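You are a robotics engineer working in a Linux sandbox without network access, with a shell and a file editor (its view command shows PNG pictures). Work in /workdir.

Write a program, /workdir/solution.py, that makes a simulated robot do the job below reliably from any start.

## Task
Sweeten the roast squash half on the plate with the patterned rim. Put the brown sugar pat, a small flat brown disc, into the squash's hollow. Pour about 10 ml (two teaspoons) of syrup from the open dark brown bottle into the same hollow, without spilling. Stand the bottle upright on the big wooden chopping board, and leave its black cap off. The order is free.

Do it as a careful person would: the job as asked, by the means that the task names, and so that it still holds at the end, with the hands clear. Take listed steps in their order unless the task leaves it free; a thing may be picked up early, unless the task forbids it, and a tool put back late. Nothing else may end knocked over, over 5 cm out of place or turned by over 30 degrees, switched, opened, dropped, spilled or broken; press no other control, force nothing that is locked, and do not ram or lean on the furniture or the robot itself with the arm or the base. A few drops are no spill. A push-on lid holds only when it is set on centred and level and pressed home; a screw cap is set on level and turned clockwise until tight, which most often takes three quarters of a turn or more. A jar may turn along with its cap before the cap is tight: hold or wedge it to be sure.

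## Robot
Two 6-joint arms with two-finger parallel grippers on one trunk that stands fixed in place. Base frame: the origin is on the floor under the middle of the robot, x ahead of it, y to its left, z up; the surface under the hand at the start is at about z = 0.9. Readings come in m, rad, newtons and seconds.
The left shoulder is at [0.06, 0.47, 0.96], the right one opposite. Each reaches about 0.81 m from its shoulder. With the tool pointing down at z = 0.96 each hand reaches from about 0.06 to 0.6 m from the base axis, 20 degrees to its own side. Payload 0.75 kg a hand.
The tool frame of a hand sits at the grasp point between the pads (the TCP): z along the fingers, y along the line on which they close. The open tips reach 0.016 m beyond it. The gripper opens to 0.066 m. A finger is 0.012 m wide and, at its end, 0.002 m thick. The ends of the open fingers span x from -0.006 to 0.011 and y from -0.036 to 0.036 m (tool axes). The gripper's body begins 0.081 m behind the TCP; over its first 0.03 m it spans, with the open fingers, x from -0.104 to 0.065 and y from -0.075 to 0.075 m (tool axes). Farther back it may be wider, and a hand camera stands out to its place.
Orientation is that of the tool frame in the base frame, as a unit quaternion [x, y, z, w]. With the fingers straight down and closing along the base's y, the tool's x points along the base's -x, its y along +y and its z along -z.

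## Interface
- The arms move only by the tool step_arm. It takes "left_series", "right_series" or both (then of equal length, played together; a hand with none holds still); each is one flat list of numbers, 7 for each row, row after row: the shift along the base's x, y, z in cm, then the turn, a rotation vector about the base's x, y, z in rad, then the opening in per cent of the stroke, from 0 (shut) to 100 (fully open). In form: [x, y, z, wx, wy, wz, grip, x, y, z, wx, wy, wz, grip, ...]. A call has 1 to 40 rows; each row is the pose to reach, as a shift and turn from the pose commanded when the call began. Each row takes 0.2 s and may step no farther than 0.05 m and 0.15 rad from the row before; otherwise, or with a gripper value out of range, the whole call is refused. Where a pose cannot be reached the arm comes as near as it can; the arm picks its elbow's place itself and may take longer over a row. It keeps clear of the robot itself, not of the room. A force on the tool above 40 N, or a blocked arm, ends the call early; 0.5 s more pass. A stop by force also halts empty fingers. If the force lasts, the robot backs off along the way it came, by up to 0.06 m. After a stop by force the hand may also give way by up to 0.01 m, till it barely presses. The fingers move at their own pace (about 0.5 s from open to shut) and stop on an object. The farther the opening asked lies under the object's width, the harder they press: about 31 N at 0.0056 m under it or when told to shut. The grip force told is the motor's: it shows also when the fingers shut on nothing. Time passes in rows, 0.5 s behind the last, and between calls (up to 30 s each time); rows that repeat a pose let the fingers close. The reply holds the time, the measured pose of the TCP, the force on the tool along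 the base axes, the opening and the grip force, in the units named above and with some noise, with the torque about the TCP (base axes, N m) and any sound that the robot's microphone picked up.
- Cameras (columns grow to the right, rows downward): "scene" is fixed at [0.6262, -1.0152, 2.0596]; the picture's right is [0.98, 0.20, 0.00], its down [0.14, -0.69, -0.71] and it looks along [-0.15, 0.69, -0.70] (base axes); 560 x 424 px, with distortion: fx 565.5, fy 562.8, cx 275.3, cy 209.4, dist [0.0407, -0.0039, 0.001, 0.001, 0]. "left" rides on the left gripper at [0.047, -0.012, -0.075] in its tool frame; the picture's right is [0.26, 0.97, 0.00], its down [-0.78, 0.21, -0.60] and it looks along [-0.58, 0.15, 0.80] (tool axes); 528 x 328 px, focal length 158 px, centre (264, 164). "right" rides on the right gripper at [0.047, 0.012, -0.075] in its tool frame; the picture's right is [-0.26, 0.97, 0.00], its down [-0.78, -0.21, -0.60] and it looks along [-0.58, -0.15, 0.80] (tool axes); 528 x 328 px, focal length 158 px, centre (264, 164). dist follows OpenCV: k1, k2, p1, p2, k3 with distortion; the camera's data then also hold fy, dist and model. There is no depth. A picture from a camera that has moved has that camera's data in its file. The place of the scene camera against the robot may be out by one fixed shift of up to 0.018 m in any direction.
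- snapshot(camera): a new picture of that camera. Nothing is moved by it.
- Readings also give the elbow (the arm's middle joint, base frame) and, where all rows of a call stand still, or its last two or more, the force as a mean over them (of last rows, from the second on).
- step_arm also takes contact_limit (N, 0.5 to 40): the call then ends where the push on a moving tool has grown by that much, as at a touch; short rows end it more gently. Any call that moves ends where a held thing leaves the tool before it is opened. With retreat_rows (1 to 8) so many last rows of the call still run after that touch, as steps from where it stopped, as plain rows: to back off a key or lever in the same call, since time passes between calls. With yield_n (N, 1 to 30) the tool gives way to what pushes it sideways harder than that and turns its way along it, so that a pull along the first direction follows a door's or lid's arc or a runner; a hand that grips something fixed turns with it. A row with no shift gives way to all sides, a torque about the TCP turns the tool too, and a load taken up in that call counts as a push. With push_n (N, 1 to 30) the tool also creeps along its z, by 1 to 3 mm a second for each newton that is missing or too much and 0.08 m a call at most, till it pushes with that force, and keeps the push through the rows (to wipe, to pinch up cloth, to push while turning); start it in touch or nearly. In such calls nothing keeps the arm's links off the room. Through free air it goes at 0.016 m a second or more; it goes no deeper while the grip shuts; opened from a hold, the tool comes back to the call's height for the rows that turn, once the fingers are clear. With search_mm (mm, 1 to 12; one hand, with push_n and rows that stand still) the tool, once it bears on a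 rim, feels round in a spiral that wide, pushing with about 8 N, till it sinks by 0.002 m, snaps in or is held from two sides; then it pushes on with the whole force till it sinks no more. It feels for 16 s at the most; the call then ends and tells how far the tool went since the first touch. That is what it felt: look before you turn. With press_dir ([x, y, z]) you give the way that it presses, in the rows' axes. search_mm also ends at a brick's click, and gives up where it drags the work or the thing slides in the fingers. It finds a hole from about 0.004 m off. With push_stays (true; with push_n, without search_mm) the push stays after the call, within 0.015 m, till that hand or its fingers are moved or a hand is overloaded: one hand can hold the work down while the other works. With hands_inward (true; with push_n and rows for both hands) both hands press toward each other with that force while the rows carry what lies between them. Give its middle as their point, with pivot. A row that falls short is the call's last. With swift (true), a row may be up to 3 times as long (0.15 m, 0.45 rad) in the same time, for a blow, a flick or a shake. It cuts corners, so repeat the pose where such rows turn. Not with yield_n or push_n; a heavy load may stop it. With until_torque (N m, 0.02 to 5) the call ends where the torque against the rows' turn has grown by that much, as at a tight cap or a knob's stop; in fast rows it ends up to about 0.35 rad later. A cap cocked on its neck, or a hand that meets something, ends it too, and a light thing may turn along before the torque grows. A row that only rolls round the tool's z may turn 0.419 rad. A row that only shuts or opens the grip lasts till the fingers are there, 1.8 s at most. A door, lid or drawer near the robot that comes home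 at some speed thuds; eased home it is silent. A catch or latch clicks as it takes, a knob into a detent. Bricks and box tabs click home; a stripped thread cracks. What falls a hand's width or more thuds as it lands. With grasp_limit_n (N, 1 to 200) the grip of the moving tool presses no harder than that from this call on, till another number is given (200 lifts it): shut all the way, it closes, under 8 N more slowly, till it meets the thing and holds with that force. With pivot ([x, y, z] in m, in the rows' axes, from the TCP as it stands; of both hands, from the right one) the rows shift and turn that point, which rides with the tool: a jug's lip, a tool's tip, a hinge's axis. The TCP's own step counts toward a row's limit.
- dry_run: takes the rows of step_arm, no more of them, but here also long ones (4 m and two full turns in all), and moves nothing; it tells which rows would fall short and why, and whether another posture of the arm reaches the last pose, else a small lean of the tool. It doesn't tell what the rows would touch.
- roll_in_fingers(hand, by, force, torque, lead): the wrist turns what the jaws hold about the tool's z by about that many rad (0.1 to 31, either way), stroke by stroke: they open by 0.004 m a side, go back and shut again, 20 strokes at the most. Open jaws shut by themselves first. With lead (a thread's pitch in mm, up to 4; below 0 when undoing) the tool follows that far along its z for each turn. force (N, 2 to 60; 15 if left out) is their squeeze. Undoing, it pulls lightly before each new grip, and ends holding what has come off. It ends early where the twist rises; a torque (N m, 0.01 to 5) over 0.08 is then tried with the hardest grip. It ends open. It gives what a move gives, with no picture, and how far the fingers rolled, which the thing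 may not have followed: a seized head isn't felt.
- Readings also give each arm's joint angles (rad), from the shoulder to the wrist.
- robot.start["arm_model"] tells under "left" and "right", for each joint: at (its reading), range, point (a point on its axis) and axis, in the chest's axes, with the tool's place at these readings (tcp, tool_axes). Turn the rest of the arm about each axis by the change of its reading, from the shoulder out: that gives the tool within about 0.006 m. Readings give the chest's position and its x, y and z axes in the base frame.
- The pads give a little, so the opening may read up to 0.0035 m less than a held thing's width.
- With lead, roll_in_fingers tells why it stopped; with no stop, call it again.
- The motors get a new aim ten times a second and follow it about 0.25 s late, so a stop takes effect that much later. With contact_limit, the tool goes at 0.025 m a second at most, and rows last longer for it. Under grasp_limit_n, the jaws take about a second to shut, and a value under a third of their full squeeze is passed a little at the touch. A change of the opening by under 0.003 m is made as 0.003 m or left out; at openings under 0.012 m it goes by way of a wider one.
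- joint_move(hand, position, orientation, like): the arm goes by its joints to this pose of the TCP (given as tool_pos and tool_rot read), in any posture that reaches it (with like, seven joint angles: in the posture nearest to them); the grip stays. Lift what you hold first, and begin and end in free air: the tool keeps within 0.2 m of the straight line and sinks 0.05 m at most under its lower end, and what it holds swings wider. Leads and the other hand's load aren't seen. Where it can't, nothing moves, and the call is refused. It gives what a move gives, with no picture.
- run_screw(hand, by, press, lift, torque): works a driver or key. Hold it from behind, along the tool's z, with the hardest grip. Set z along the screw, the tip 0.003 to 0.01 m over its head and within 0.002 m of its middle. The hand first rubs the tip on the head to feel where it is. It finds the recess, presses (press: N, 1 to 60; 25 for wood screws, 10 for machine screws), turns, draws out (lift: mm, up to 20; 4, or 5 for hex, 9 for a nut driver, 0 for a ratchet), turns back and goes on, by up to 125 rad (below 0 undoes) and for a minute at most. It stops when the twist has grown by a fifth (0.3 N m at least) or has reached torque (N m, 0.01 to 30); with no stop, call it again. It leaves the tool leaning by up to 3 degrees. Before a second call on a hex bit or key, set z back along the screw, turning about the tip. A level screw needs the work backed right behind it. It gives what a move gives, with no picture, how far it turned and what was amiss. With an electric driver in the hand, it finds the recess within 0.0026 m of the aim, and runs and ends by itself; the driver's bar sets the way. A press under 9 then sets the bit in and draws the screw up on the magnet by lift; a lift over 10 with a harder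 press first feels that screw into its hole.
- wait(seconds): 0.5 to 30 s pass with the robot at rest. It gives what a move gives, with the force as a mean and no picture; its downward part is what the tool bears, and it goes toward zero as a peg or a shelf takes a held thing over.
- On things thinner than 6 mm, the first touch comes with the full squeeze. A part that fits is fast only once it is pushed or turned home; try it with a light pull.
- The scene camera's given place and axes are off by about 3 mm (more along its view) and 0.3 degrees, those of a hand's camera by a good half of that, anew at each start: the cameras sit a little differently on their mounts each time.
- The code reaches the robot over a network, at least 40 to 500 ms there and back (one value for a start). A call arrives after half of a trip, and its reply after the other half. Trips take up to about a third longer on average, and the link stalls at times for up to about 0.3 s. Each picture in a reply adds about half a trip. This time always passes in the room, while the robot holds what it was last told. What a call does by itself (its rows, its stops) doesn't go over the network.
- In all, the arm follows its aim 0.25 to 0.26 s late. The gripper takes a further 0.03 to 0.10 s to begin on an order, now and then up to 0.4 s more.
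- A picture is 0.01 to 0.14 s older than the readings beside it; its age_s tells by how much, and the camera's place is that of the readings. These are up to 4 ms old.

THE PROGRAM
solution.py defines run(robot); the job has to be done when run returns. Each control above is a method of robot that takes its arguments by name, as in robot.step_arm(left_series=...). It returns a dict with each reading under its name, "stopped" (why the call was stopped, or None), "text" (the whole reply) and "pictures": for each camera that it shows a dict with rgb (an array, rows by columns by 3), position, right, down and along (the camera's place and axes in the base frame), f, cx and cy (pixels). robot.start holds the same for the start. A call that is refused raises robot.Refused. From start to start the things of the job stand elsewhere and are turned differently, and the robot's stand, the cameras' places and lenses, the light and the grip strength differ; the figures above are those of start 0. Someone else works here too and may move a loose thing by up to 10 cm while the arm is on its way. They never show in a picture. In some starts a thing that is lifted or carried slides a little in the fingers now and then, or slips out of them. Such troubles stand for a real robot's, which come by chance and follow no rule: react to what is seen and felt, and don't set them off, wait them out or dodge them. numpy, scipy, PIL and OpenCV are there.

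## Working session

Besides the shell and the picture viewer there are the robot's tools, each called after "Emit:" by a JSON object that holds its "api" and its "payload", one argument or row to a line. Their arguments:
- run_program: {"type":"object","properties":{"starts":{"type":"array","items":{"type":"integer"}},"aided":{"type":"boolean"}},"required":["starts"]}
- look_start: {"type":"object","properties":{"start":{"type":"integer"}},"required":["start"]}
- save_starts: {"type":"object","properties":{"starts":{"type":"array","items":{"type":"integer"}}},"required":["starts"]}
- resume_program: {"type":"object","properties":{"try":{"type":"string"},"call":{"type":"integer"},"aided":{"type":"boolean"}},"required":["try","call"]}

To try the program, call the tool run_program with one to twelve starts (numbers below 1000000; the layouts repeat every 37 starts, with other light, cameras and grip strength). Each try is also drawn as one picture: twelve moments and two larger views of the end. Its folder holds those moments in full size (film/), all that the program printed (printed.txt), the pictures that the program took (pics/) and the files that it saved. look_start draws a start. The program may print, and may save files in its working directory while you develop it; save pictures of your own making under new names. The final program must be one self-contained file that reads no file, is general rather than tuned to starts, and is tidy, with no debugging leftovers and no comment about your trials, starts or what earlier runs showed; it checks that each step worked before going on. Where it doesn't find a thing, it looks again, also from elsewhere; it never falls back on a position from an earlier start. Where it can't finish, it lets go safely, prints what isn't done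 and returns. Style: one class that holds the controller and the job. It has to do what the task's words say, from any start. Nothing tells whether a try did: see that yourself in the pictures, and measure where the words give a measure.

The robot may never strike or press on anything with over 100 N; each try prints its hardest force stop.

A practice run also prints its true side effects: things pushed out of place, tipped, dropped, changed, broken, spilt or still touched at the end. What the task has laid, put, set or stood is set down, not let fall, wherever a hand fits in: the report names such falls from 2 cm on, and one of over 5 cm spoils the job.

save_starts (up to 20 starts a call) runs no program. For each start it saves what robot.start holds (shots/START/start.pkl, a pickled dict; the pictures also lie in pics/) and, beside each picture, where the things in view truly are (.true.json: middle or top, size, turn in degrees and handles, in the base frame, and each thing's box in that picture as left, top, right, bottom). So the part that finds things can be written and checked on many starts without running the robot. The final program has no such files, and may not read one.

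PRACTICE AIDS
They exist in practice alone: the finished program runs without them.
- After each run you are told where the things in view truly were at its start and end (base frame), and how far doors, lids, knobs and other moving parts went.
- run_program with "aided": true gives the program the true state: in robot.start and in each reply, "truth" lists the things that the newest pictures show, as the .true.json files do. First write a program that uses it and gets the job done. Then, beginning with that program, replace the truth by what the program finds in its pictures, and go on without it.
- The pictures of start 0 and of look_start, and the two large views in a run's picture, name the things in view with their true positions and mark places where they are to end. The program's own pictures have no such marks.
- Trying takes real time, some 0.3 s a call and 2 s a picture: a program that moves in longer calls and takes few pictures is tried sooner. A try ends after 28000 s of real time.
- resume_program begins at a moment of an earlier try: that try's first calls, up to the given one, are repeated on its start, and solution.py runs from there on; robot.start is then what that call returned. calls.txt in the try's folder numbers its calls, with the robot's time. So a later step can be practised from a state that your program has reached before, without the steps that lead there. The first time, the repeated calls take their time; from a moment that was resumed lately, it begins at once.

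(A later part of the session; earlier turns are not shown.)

View /workdir/dev/m0.png

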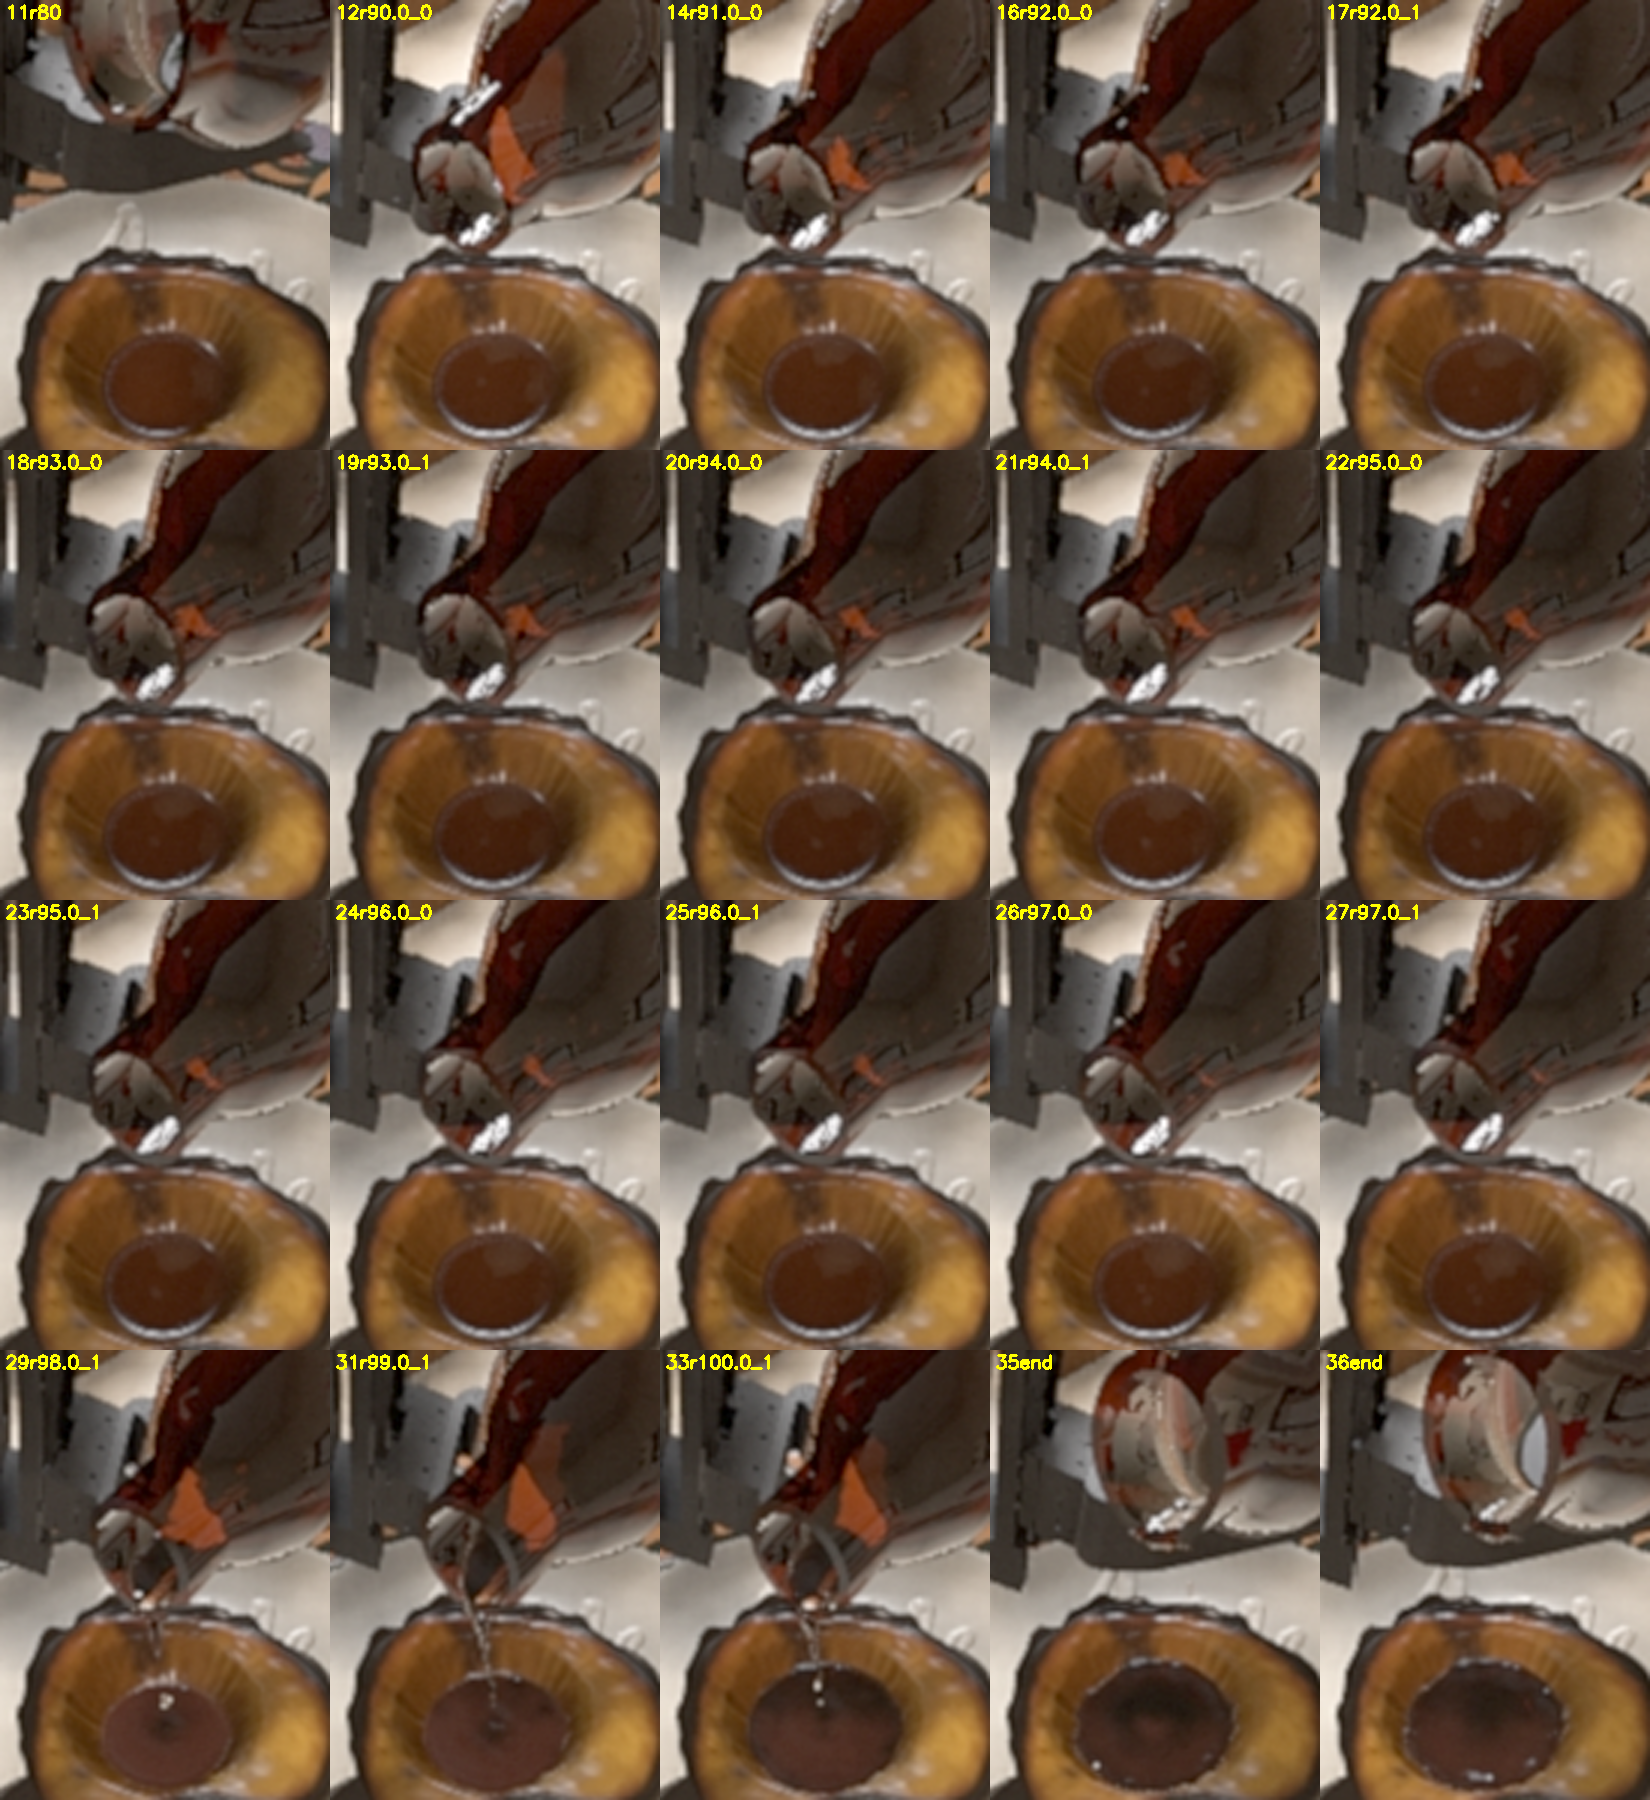

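```bash
cd /workdir; ls; ls dev runs; wc -l dev/*.py; cat dev/core.py
```

```text
dev
pics
runs
shots
solution.py
start0
dev:
base.py
botcal.py
core.py
dbg.py
exp1.py
fing.py
fingcal.py
m0.png
m1.png
mont.py
off.py
platecal.py
show.py
t1.py
tab.py
views.pkl
vis.py
zoom.py

runs:
002_start0
003_start0
003_start1
004_start0
005_start0
006_start0
   58 dev/base.py
   20 dev/botcal.py
  443 dev/core.py
   19 dev/dbg.py
   39 dev/exp1.py
   17 dev/fing.py
   41 dev/fingcal.py
   12 dev/mont.py
   22 dev/off.py
   47 dev/platecal.py
    7 dev/show.py
   16 dev/t1.py
   11 dev/tab.py
   47 dev/vis.py
    6 dev/zoom.py
  805 total
"""Sweeten a roast squash half: pour syrup into its hollow, add the sugar pat, put the bottle on the board."""
from types import SimpleNamespace

import cv2
import numpy as np
from scipy.spatial.transform import Rotation

UP = np.array([0.0, 0.0, 1.0])
DEG = np.pi / 180

# The robot (metres; tool frame where it concerns a hand).
SHOULDER = {"left": np.array([0.06, 0.47, 0.96]), "right": np.array([0.06, -0.47, 0.96])}
LENS_PLACE = {"left": np.array([0.047, -0.0124, -0.0755]), "right": np.array([0.047, 0.0124, -0.0755])}
LENS_AXES = {
    "left": np.array([[0.2555, 0.9668, 0], [-0.7763, 0.205, -0.596], [-0.5762, 0.1525, 0.803]]),
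    "right": np.array([[-0.2555, 0.9668, 0], [-0.7763, -0.205, -0.596], [-0.5762, -0.1525, 0.803]]),
}
STROKE = 0.066
TIP = np.array([0.004, 0.0, 0.016])
# Finger shapes as (x, distance outward from the pad, z): two convex pieces, and the edges that the camera sees.
FINGER_PIECES = (
    np.array([[0, 0, 16.5], [9, 0, 16.5], [9, 2, 16.5], [0, 2, 16.5], [-14, 0, -55], [18, 0, -60],
              [14, 26, -30], [-8, 26, -30]]) / 1000,
    np.array([[14, 24, -28], [-12, 24, -28], [15, 38, -32], [-14, 40, -32], [17, 43, -60], [-20, 45, -55],
              [-20, 0, -55], [18, 0, -70], [-30, 45, -80], [-30, 0, -80]]) / 1000,
)
FINGER_EDGES = np.array([[[8.4, 4.1, 13.7], [12.7, 12.5, -6.8]], [[6.8, 0, 15.7], [2.2, 0, 15.7]],
                         [[-2.0, 0, 12.2], [-15.9, 3.8, -26.4]]]) / 1000

# The things (metres; heights from what each stands on).
COUNTER = 0.9
PLATE_BAND = ((0.1146, 0.0177), (0.1498, 0.026))  # radius and height of the pattern's inner and outer border
BOTTLE_PROFILE = np.array([[0, 27.8], [88, 27.8], [100, 26.2], [110, 23.3], [120, 18.6], [130, 13.4],
                           [135, 12.5], [150, 12.5]]) / 1000  # height, radius
BOTTLE_HEIGHT, NECK = BOTTLE_PROFILE[-1]
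BOTTLE_RADIUS = BOTTLE_PROFILE[0, 1]
LABEL = (0.027, 0.085)
GRASP_HEIGHT = 0.065


class Unfinished(Exception):
    """A step of the job could not be done."""


class SquashJob:
    def __init__(self, robot):
        self.robot = robot
        self.state = robot.start
        self.grip = {hand: 100.0 for hand in SHOULDER}
        self.command = {hand: self.pose(hand) for hand in SHOULDER}
        self.lens_shift = {hand: np.zeros(3) for hand in SHOULDER}
        self.lean = {hand: np.zeros(3) for hand in SHOULDER}
        self.scene_shift = np.zeros(3)

    # ------------------------------------------------------------------ geometry

    @staticmethod
    def unit(v):
        return v / np.maximum(np.linalg.norm(v, axis=-1, keepdims=True), 1e-12)

    @staticmethod
    def turn(vector):
        return Rotation.from_rotvec(vector).as_matrix()

    @classmethod
    def outward(cls, hand, point):
        """The level direction from the hand's shoulder to the point."""
        return cls.unit((point[:3] - SHOULDER[hand]) * [1, 1, 0])

    @classmethod
    def axes(cls, hand, pose):
        """Tool axes of a pose (x, y, z, pitch, roll): the fingers lie in the arm's upright plane."""
        out = cls.outward(hand, pose)
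        z = out * np.cos(pose[3]) - UP * np.sin(pose[3])
        y = np.cross(UP, out)
        return np.column_stack([np.cross(y, z), y, z]) @ cls.turn(UP * pose[4])

    # ------------------------------------------------------------------ motion

    def pose(self, hand):
        """The pose (x, y, z, pitch, roll) that the motors read."""
        place = np.array(self.state[hand + "_tool_pos"])
        axes = Rotation.from_quat(self.state[hand + "_tool_rot"]).as_matrix()
        pitch = np.arctan2(-axes[2, 2], axes[:, 2] @ self.outward(hand, place))
        rest = self.axes(hand, np.r_[place, pitch, 0]).T @ axes
        return np.r_[place, pitch, np.arctan2(rest[1, 0], rest[0, 0])]

    def swing(self, hand, pose):
        """Go through free air by the joints; this also makes the commanded pose exactly known."""
        quaternion = Rotation.from_matrix(self.axes(hand, pose)).as_quat()
        self.state = self.robot.joint_move(hand=hand, position=pose[:3].tolist(), orientation=quaternion.tolist())
        self.command[hand] = self.pose(hand) if self.state["stopped"] else np.array(pose)

    def play(self, hand, poses, **options):
        """Command these poses, one a row. Returns why the arm stopped, or None."""
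        for first in range(0, len(poses), 40):
            start = self.command[hand]
            back = self.axes(hand, start).T
            rows = []
            for pose in poses[first:first + 40]:
                turn = Rotation.from_matrix(self.axes(hand, pose) @ back).as_rotvec()
                rows += np.r_[(pose[:3] - start[:3]) * 100, turn, self.grip[hand]].tolist()
            self.state = self.robot.step_arm(**{hand + "_series": rows}, **options)
            self.command[hand] = np.array(pose)
            if self.state["stopped"]:
                self.command[hand] = self.pose(hand)
                return self.state["stopped"]
        return None

    def path(self, hand, start, goal, speed, spin=0.5):
        """Rows from start to goal that ease in and out; speed in m/s, spin in rad/s."""
        step = goal - start
        swept = np.linalg.norm(self.outward(hand, goal) - self.outward(hand, start)) * 1.3
        seconds = max(np.linalg.norm(step[:3]) / speed, (np.hypot(step[3], step[4]) + swept) / spin)
        count = int(seconds * 1.3 / 0.2) + 1
        share = np.arange(1, count + 1) / count
        return list(start + np.outer(share - 0.3 * np.sin(2 * np.pi * share) / (2 * np.pi), step))

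    def move(self, hand, goal, speed=0.15, spin=0.5, within=0.004, tries=4):
        """Bring the read pose to the goal; the soft joints' error is taken out in a few more calls."""
        start = self.command[hand]
        stopped = self.play(hand, self.path(hand, start, start + goal - self.pose(hand), speed, spin))
        for _ in range(tries):
            error = goal - self.pose(hand)
            if stopped or np.linalg.norm(error * [1, 1, 1, 0.1, 0.1]) < within:
                break
            stopped = self.play(hand, [self.command[hand] + np.clip(0.8 * error, -0.02, 0.02)])
        return stopped

    def set_grip(self, hand, width, **options):
        self.grip[hand] = float(np.clip(100 * width / STROKE, 0, 100))
        self.play(hand, [self.command[hand]] * 3, **options)
        return self.state[hand + "_gripper_width"]

    # ------------------------------------------------------------------ cameras

    def view(self, name, picture):
        """A picture with its camera's pose; for a hand also the tool's pose and where the fingers hide the room."""
        u, _, v = np.linalg.svd(np.array([picture["right"], picture["down"], picture["along"]]))
        view = SimpleNamespace(
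            name=name, rgb=np.asarray(picture["rgb"], np.float32), eye=np.array(picture["position"], float), axes=u @ v,
            focal=np.array([picture["f"], picture.get("fy", picture["f"])]), dist=picture.get("dist"),
            centre=np.array([picture["cx"], picture["cy"]]) - 0.5, clear=np.ones(picture["rgb"].shape[:2], np.uint8))
        if name == "scene":
            view.eye += self.scene_shift
            return view
        view.tool = view.axes.T @ LENS_AXES[name]
        view.tcp = view.eye - view.tool @ LENS_PLACE[name]
        view.eye += view.tool @ self.lens_shift[name]
        for side in (-1, 1):
            for piece in FINGER_PIECES:
                points = (piece + [0, self.state[name + "_gripper_width"] / 2, 0]) * [1, side, 1]
                self.hide(view, view.tcp + points @ view.tool.T, 5)
        self.tip_view(view, self.lean[name])
        return view

    def look(self, name):
        return self.view(name, self.robot.snapshot(camera=name)["pictures"][name])

    def tip_view(self, view, vector):
        """Turn a hand's view about its TCP."""
        turn = self.turn(vector)
        view.eye = view.tcp + turn @ (view.eye - view.tcp)
        view.axes = view.axes @ turn.T
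        view.tool = turn @ view.tool

    def hide(self, view, points, margin):
        """Leave the outline of these points, and some pixels round it, out of all searches."""
        hull = cv2.convexHull(np.clip(self.project(view, points), -5000, 5000).astype(np.int32))
        cv2.fillPoly(view.clear, [hull], 0)
        cv2.polylines(view.clear, [hull], True, 0, 2 * margin + 1)

    @staticmethod
    def project(view, points):
        local = (points - view.eye) @ view.axes.T
        flat = local[..., :2] / np.maximum(local[..., 2:], 1e-3)
        if view.dist is not None:
            k1, k2, p1, p2, k3 = view.dist
            x, y = flat[..., 0], flat[..., 1]
            r = np.minimum(x * x + y * y, 2)
            gain = 1 + r * (k1 + r * (k2 + r * k3))
            flat = np.stack([x * gain + 2 * p1 * x * y + p2 * (r + 2 * x * x),
                             y * gain + p1 * (r + 2 * y * y) + 2 * p2 * x * y], -1)
        return flat * view.focal + view.centre

    @staticmethod
    def sample(image, pixels, smooth=True):
        """Image values at an array of pixels (rows by columns by 2); zero outside."""
        pixels = np.clip(pixels, -10, 2000).astype(np.float32)
        mode = cv2.INTER_LINEAR if smooth else cv2.INTER_NEAREST
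        return np.concatenate([cv2.remap(image, pixels[i:i + 30000], None, mode) for i in range(0, len(pixels), 30000)])

    @staticmethod
    def blur(image, sigma):
        return cv2.GaussianBlur(image, (0, 0), sigma)

    @staticmethod
    def grid(centre, spans, step):
        ticks = [np.arange(-round(span / step), round(span / step) + 1) * step for span in spans]
        return centre + np.stack(np.meshgrid(*ticks), -1).reshape(-1, 3)

    # ------------------------------------------------------------------ fitting outlines to pictures
    # An outline is a set of points on a thing's edges, each with the normal of the plane through the eye and the
    # edge. The normal points to the brighter side.

    def edge_pixels(self, view, outline):
        points, normals = outline
        return self.project(view, points), self.unit(normals @ view.axes[:2].T)

    def contrast(self, view, shade, outline, gap):
        """For each of many outlines: how much brighter the picture is on the side that should be, point by point."""
        pixels, across = self.edge_pixels(view, outline)
        sides = [pixels + gap * across, pixels - gap * across]
        bright, dark = (self.sample(shade, side) for side in sides)
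        seen = self.sample(view.clear, sides[0], False) & self.sample(view.clear, sides[1], False)
        return (bright - dark) / (bright + dark + 20) * seen, seen

    def nearest_edges(self, view, shade, outline, reach):
        """Where each point's edge really lies, within reach pixels; and whether there is one."""
        pixels, across = self.edge_pixels(view, outline)
        steps = np.arange(-reach - 1.5, reach + 1.6, 0.5)
        lines = pixels[:, None] + steps[:, None] * across[:, None]
        values = self.sample(self.blur(shade, 0.5 + reach / 10), lines)
        rise, steps = values[:, 4:] - values[:, :-4], steps[2:-2]
        best = np.argmax((rise * np.exp(-0.3 * (steps / reach) ** 2))[:, 1:-1], 1) + 1
        a, b, c = (rise[np.arange(len(best)), best + k] for k in (-1, 0, 1))
        offset = steps[best] + 0.5 * np.clip(0.5 * (a - c) / np.minimum(a - 2 * b + c, -1e-6), -1, 1)
        seen = self.sample(view.clear, lines, False).all(1)
        return pixels + offset[:, None] * across, across, seen, seen & (b > 10)

    def align(self, view, shade, model, spread, reaches):
        """Find the numbers, near zero by the given spread, for which model(numbers) lies on the picture's edges.

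        Returns them with the share of the visible points that have an edge, and the number of such points."""
        spread = np.array(spread)
        numbers = np.zeros(len(spread))
        for reach in reaches:
            targets, across, seen, found = self.nearest_edges(view, shade, model(numbers), reach)

            def misses(trial):
                return ((self.project(view, model(trial)[0]) - targets) * across).sum(1)

            for _ in range(4):
                miss = misses(numbers)
                slopes = np.column_stack([(misses(numbers + 0.01 * step) - miss) / 0.01 for step in np.diag(spread)])
                weighted = slopes.T * found / (1 + (3 * miss / reach) ** 2) / reach
                numbers = numbers - spread * np.linalg.solve(weighted @ slopes + np.eye(len(spread)),
                                                             weighted @ miss + numbers / spread)
        hits = np.sum(found & (np.abs(misses(numbers)) < 1))
        return numbers, hits / max(seen.sum(), 1), hits

    def fit_round(self, view, shade, outline_of, foot, axis, shift, tilt, reaches):
        """Fit a round thing's place and axis, trusting the guess by shift (m) and tilt (rad)."""
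        first = self.unit(np.cross(axis, view.axes[0] + 0.3 * view.axes[2]))
        sideways = np.array([first, np.cross(axis, first)])

        def placed(numbers):
            return foot + numbers[:3], self.unit(axis + numbers[3:] @ sideways)

        numbers, share, hits = self.align(view, shade, lambda n: outline_of(view.eye, *placed(n)),
                                          np.r_[np.ones(3) * shift, tilt, tilt], reaches)
        foot, axis = placed(numbers)
        return SimpleNamespace(foot=foot, axis=axis, share=share, hits=hits)

    def circle_outline(self, eye, centre, axis, radius, count, sign):
        """A circle that is brighter outside (sign 1) or inside (sign -1)."""
        first = self.unit(np.cross(axis, [1.0, 0, 0]))
        angles = np.arange(count)[:, None] * 2 * np.pi / count
        radial = np.cos(angles) * first + np.sin(angles) * np.cross(axis, first)
        points = centre[..., None, :] + radius * radial
        return points, sign * np.cross(points - eye, np.cross(axis, radial))

    def plate_outline(self, eye, foot, axis, count=120):
        rings = [self.circle_outline(eye, foot + height * axis, axis, radius, count, sign)
                 for (radius, height), sign in zip(PLATE_BAND, (-1, 1))]
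        return tuple(np.concatenate(part, -2) for part in zip(*rings))

    def bottle_outline(self, eye, foot, axis, count=16):
        """The label's lower and upper border, the mouth's rim, and both flanks of the dark glass."""
        arc = np.linspace(-0.85, 0.85, count)
        flank = np.r_[np.linspace(0.007, 0.023, count // 3), np.linspace(0.09, 0.146, count)]
        heights = np.r_[np.repeat(LABEL, count), np.full(count // 2, BOTTLE_HEIGHT), flank, flank]
        round_by = np.r_[arc, arc, arc[::2], np.ones(len(flank)), -np.ones(len(flank))]
        ring = np.r_[np.ones(count), -np.ones(count), np.ones(count // 2), np.zeros(2 * len(flank))]
        radii = np.interp(heights, *BOTTLE_PROFILE.T)
        slopes = (np.interp(heights + 0.002, *BOTTLE_PROFILE.T) - np.interp(heights - 0.002, *BOTTLE_PROFILE.T)) / 0.004
        to_eye = eye - foot
        above = (to_eye @ axis)[..., None]
        distance = np.linalg.norm(to_eye - above * axis, axis=-1, keepdims=True) + 1e-6
        front = ((to_eye - above * axis) / distance)[..., None, :]
        angles = round_by * np.arccos(np.clip((radii + slopes * (above - heights)) / distance, -1, 1))
        angles = angles + np.pi * ((heights == BOTTLE_HEIGHT) & (above > BOTTLE_HEIGHT))
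        radial = np.cos(angles)[..., None] * front + np.sin(angles)[..., None] * np.cross(axis, front)
        points = foot[..., None, :] + heights[:, None] * axis + radii[:, None] * radial
        planes = np.cross(points - eye, np.cross(axis, radial))
        planes *= (np.sign(planes @ axis) * ring)[..., None]
        return points, np.where(ring[:, None] == 0, radial - slopes[:, None] * axis, planes)

    # ------------------------------------------------------------------ finding things

    def calibrate_lens(self, view):
        """Measure how a hand's camera sits on its mount, from the edges of the open fingers."""
        points, normals = [], []
        for side in (-1, 1):
            for (start, end), count in zip((FINGER_EDGES + [0, STROKE / 2, 0]) * [1, side, 1], (12, 6, 12)):
                normal = np.cross(start - LENS_PLACE[view.name], end - start)
                normal *= np.sign(normal @ (start - [0.003, side * (STROKE / 2 + 0.004), 0]))
                points += list(np.linspace(start, end, count))
                normals += [normal] * count
        points, normals = np.array(points), np.array(normals) @ view.tool.T
        whole = SimpleNamespace(**{**vars(view), "clear": np.ones_like(view.clear)})
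        shift, share, _ = self.align(whole, view.rgb.max(2), lambda n: (view.tcp + (points - n) @ view.tool.T, normals),
                                     [0.002] * 3, (8, 5, 3, 2))
        if share > 0.6:
            self.lens_shift[view.name] = self.lens_shift[view.name] + shift
        return share > 0.6

    def level_view(self, view, found):
        """A thing known to stand upright tells how the hand truly leans: correct the view and the thing's place."""
        error = np.cross(found.axis, UP)
        self.lean[view.name] = self.lean[view.name] + error
        self.tip_view(view, error)
        found.foot = view.tcp + self.turn(error) @ (found.foot - view.tcp)
        found.axis = UP

    def find_plate(self, view, near, span):
        """The middle of the plate's foot, or None."""
        shade = view.rgb.min(2)
        scale = view.focal[0] / np.linalg.norm(near - view.eye)
        feet = self.grid(near, (span, span, 0), 0.008)
        score, _ = self.contrast(view, self.blur(shade, 0.004 * scale), self.plate_outline(view.eye, feet, UP, 36),
                                 0.009 * scale)
        foot = feet[np.argmax(np.minimum(score, 0.25).sum(1))]
        if view.name == "scene":
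            found = self.fit_round(view, shade, self.plate_outline, foot, UP, 0.012, 0.005, (5, 3, 2, 2))
        else:
            found = self.fit_round(view, shade, self.plate_outline, foot, UP, 0.02, 0.07, (14, 10, 7, 4, 3, 2))
        if found.share < 0.6 or found.hits < 70:
            return None
        if view.name != "scene":
            self.level_view(view, found)
        return found.foot

    def bottle_score(self, view, feet, axis, gap):
        """How well the picture shows a bottle at each of these places: label borders and flanks must all be there."""
        shade = self.blur(view.rgb[..., 1], gap / 2)
        score, _ = self.contrast(view, shade, self.bottle_outline(view.eye, feet, axis, 8), gap)
        score = np.minimum(score, 0.4)
        parts = [score[:, :8], score[:, 8:16], score[:, 20:30], score[:, 30:]]
        means = np.array([part.mean(1) for part in parts])
        return means.mean(0) + means[:2].min(0)

    def find_bottle(self, view, near, span):
        """The middle of the standing bottle's foot, or None."""
        feet = self.grid(near, (span, span, 0), 0.005)
        scale = view.focal[0] / np.linalg.norm(near + 0.06 * UP - view.eye)
        score = self.bottle_score(view, feet, UP, 0.007 * scale)
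        fixed = view.name == "scene"
        fits = []
        for _ in range(5):
            peak = feet[np.argmax(score)]
            score[np.linalg.norm(feet - peak, axis=1) < 0.025] = -np.inf
            scale = view.focal[0] / np.linalg.norm(peak + 0.06 * UP - view.eye)
            close = self.grid(peak, (0.018, 0.018, 0 if fixed else 0.012), 0.003)
            peak = close[np.argmax(self.bottle_score(view, close, UP, 0.004 * scale))]
            reaches = np.maximum(np.array([0.004, 0.003, 0.002, 0.001]) * scale, 2)
            fits.append(self.fit_round(view, view.rgb[..., 1], self.bottle_outline, peak, UP,
                                       (0.008, 0.008, 0.0005 if fixed else 0.008), 0.005 if fixed else 0.05, reaches))
            if fits[-1].hits > 55 and fits[-1].share > 0.7:
                break
        found = max(fits, key=lambda fit: fit.hits)
        if found.share < 0.55 or found.hits < 38:
            return None
        if not fixed:
            self.level_view(view, found)
        return found.foot

    def find_held_bottle(self, view):
        """Measure how the bottle sits in the left hand; it may have slid or swivelled between the pads."""
        scale = view.focal[0] / 0.08
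        best = (-np.inf, None, None)
        for angle in np.arange(-30, 31, 5) * DEG:
            axis = self.turn(np.array([0, angle, 0])) @ self.held.axis
            pinch = self.held.foot - (self.held.foot @ self.held.axis) * self.held.axis
            feet = np.array([pinch - height * axis + [0, 0, depth] for height in np.arange(0.035, 0.11, 0.003)
                             for depth in np.arange(-0.012, 0.013, 0.004)])
            feet, axis = view.tcp + feet @ view.tool.T, view.tool @ axis
            score = self.bottle_score(view, feet, axis, 0.003 * scale)
            if score.max() > best[0]:
                best = (score.max(), feet[np.argmax(score)], axis)
        found = self.fit_round(view, view.rgb[..., 1], self.bottle_outline, best[1], best[2], 0.003, 0.05, (7, 5, 3, 2))
        if found.share < 0.45 or found.hits < 22:
            return False
        self.held = SimpleNamespace(foot=view.tool.T @ (found.foot - view.tcp), axis=view.tool.T @ found.axis)
        return True

    # ------------------------------------------------------------------ the bottle

    def true_axes(self, hand, pose):
        return self.turn(self.lean[hand]) @ self.axes(hand, pose)

    def upright_pose(self, point, axis):
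        """The left hand's pose at this point for which an axis (tool frame) truly stands upright."""
        pose = np.r_[point, np.arctan2(-axis[2], -axis[0]), 0]
        for _ in range(5):
            error = np.cross(self.true_axes("left", pose) @ axis, UP)
            out = self.outward("left", pose)
            pose[3] += error @ np.cross(UP, out)
            pose[4] += error @ out / np.cos(pose[3])
        return pose

    def take_bottle(self, foot):
        """Close in on the bottle step by step, looking anew before each, and shut the fingers on its label."""
        self.set_grip("left", STROKE)
        stages = ((0.12, 0.06, 28), (0.065, 0.01, 20), (0.032, 0, 20), (0.012, 0, 20), (-0.004, 0, 20))
        stage = 0
        for _ in range(16):
            back, rise, pitch = stages[stage]
            point = foot - back * self.outward("left", foot) + (GRASP_HEIGHT + rise) * UP
            axis = np.array([-np.cos(pitch * DEG), 0, -np.sin(pitch * DEG)])
            self.move("left", self.upright_pose(point, axis), 0.12 if stage < 2 else 0.04, within=0.0015 if stage else 0.005)
            view = self.look("left")
            seen = self.find_bottle(view, foot, 0.12 if stage < 3 else 0.02)
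            if seen is None:
                return False
            miss = view.tcp + back * self.outward("left", seen) - seen - (GRASP_HEIGHT + rise) * UP
            foot = seen
            aside = abs(miss @ view.tool[:, 1])
            self.note("bottle", stage, foot, miss, aside, self.lean["left"] / DEG)
            if np.linalg.norm(miss) > 0.03 and stage:
                stage = 0
            elif aside < (0.03, 0.012, 0.004, 0.004, 0.004)[stage]:
                stage += 1
            if stage == len(stages):
                break
        else:
            return False
        self.held = SimpleNamespace(foot=view.tool.T @ (foot - view.tcp) * [1, 0, 1], axis=view.tool.T @ UP)
        width = self.set_grip("left", 0)
        return width > 0.045

    def note(self, *values):
        pass
```

```bash
cd /workdir; cat dev/dbg.py dev/exp1.py dev/off.py dev/show.py dev/zoom.py dev/t1.py
```

```text
import pickle
np.set_printoptions(suppress=True, precision=4, linewidth=220)
class Debug(SquashJob):
    def __init__(s, robot):
        s.log=[]; s.tag=''; s.truths=[]
        super().__init__(robot)
    def note(s,*v): print(f"[{s.state['t']:.1f}]",*[round(x,4) if isinstance(x,float) else x for x in v])
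    def truth(s,n):
        for t in s.state.get('truth') or []:
            if t['name']==n: return t
    def view(s,name,picture):
        import sys
        f=sys._getframe(2 if sys._getframe(1).f_code.co_name=='look' else 1).f_code.co_name
        s.log.append(dict(tag=f"{len(s.log)}{s.tag or f}",cam=name,pic=picture,last={k:v for k,v in s.state.items() if k not in('pictures','text','arm_model')},truth=s.state.get('truth'),
            mem=pickle.dumps({k:v for k,v in vars(s).items() if k not in('robot','state','log','truths') and not hasattr(v,'rgb')})))
        return super().view(name,picture)
    def save(s): pickle.dump(s.log,open('log.pkl','wb'))
def run(robot):
    e=Debug(robot)
    sq=np.array(e.truth('squash')['top']); b=np.array(e.truth('maple syrup bottle')['centre']); b[2]=0.9
    try:
        for h in SHOULDER: e.calibrate_lens(e.view(h,robot.start['pictures'][h]))
        e.swing('left',np.r_[0.27,0.33,1.15,45*DEG,0])
        print(e.take_bottle(b),e.state['left_gripper_width'],e.state['left_grasp_force'],e.truth('maple syrup bottle')); print(e.held)
        print(e.find_held_bottle(e.look('left')),e.held)
        e.move('left',e.pose('left')+[0,0,0.08,0,0],0.08)
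        print(e.find_held_bottle(e.look('left')),e.held,e.truth('maple syrup bottle'))
        v=e.outward('right',sq)
        e.swing('right',np.r_[sq-0.12*v+0.15*UP,40*DEG,165*DEG])
        e.move('right',np.r_[sq-0.058*v+0.066*UP,32*DEG,165*DEG]); e.tag='ref'; e.look('right')
        off=np.zeros(3)
        def pose(roll,hi=0):
            P=np.r_[sq,20*DEG,roll]
            for i in range(5):
                R=e.axes('left',P); ax=R@e.held.axis; dn=e.unit(-UP+ax[2]*ax); f=R@e.held.foot
                lip=f+0.15*ax+0.012*dn; low=(f+0.028*dn)[2]
                P[:3]=sq-lip+off; P[2]=max(0.978-lip[2],0.945-low)+hi+off[2]
            return P,np.degrees(np.arccos(ax[2])),lip
        def actual():
            t=e.truth('maple syrup bottle'); return t
        P,_,_=pose(45*DEG); e.move('left',P+[0.03,0.03,0.02,0,-15*DEG],0.1)
        for r in [50,60,70,80,85,88]:
            P,t,lip=pose(r*DEG); e.move('left',P,0.05,tries=2)
            if r in(60,80):
                e.tag=f'r{r}'; e.look('right')
                T=actual(); q=e.pose('left'); c=q[:3]+e.axes('left',q)@(e.held.foot+0.075*e.held.axis); off=c-np.array(T['centre'])
        for r in np.arange(90,100.1,1):
            P,t,lip=pose(r*DEG); C=e.command['left']+P-pose((r-(2 if r==90 else 1))*DEG)[0]; e.play('left',[C])
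            for k in range(2):
                e.tag=f'r{r}_{k}'; e.look('right'); T=actual()
                print(r,round(t,1),e.state['t'],T['tilt'],T['centre'],T['foot_top_z'],e.pose('left')[3:]/DEG,e.truth('squash'))
                if k==0: e.state=robot.wait(seconds=1)
        e.tag='s'; e.look('scene')
        e.play('left',[e.command['left']+[0,0,0.002*k,0,-3*DEG*k] for k in range(1,7)]); e.tag='end'; e.look('right')
        e.state=robot.wait(seconds=3); e.look('right'); e.look('scene')
    finally: e.save()
import sys,pickle,json,os,time; sys.path.insert(0,'dev')
from types import SimpleNamespace
import numpy as np, cv2
from mont import mont
from vis import draw
import core
from core import *
np.set_printoptions(suppress=True,linewidth=200)
def start(i):
    s=pickle.load(open(f'shots/{i}/start.pkl','rb')); T={}
    for c in ['scene','left','right']:
        for t in json.load(open(f'shots/{i}/pics/000_{c}.true.json'))['things']: T[t['name']]=t
    return s,T
def job(i):
    s,T=start(i); J=SquashJob(SimpleNamespace(start=s))
    for h in('left','right'): J.calibrate_lens(J.view(h,s['pictures'][h]))
    return J,s,T
def foot(t): return np.r_[t['centre'][:2],t['foot_top_z'][0]]
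def logview(J,l):
    J.state=l['last']; return J.view(l['cam'],l['pic'])
def crop(im,uv,k,w=200):
    c=((uv.max(0)+uv.min(0))/2*k).astype(int); p=cv2.copyMakeBorder(im,w,w,w,w,0); c=np.clip(c,0,[im.shape[1],im.shape[0]]); return p[c[1]:c[1]+2*w,c[0]:c[0]+2*w]
import sys; sys.path.insert(0,'dev')
from mont import *
import pickle
L=pickle.load(open(sys.argv[1]+'/log.pkl','rb'))
tags=sys.argv[2].split(',') if len(sys.argv)>2 and sys.argv[2]!='all' else None
L=[l for l in L if not tags or l['tag'] in tags]
mont([l['pic']['rgb'][:,:,::-1] for l in L],int(sys.argv[3]) if len(sys.argv)>3 else 3,'dev/m0.png',labels=[l['tag'] for l in L])
import sys; sys.path.insert(0,'dev')
from mont import *
import pickle
L=pickle.load(open(sys.argv[1]+'/log.pkl','rb'))
ids=[int(i) for i in sys.argv[2].split(',')]; x,y,w,h,k,cols=[float(v) for v in sys.argv[3].split(',')]; x,y,w,h=map(int,(x,y,w,h)); g=float(sys.argv[4]) if len(sys.argv)>4 else 0.7
mont([cv2.resize((255*(L[i]['pic']['rgb'][y:y+h,x:x+w,::-1]/255.)**g).astype(np.uint8),None,fx=k,fy=k,interpolation=cv2.INTER_CUBIC) for i in ids],int(cols),'dev/m0.png',labels=[L[i]['tag'] for i in ids])
from off import *
for i in range(20):
    J,s,T=job(i); v=J.view('scene',s['pictures']['scene']); t=time.time()
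    p=J.find_plate(v,np.array([0.45,0,0.9]),0.35); t1=time.time()
    if p is not None: J.scene_shift[2]=0.9-p[2]; v=J.view('scene',s['pictures']['scene'])
    b=J.find_bottle(v,np.array([0.45,0.1,0.9]),0.35)
    print(i,(J.lens_shift['left']*1e3).round(1),None if p is None else ((p-foot(T['patterned plate']))*1e3).round(1),((b.foot-foot(T['maple syrup bottle']))*1e3).round(1),round(b.score,2),round(b.share,2),b.hits,round(t1-t,2),round(time.time()-t1,2))
ims=[]
for run,i in[('003_start0',0),('003_start1',1),('004_start0',0)]:
    J,s,T=job(i)
    for l in pickle.load(open(f'runs/{run}/log.pkl','rb')):
        if l['tag'] in('l0','l1','l2','l3','l4'):
            v=logview(J,l); tb=foot([t for t in l['truth'] if 'maple' in t['name']][0]); b=J.find_bottle(v,tb+[0.02,0.03,0],0.12); J.level_view(v,b)
            print(run,l['tag'],((b.foot-tb)*1e3).round(1),np.degrees(J.lean['left']).round(1),round(b.score,2),round(b.share,2),b.hits)
            uv=J.project(v,J.bottle_outline(v.eye,b.foot,b.axis)[0]); ims.append(crop(draw(l['pic']['rgb'],[(uv,(0,255,0))],2.5),uv,2.5,280)[:,110:-110])
mont(ims,5,'dev/m0.png')
```

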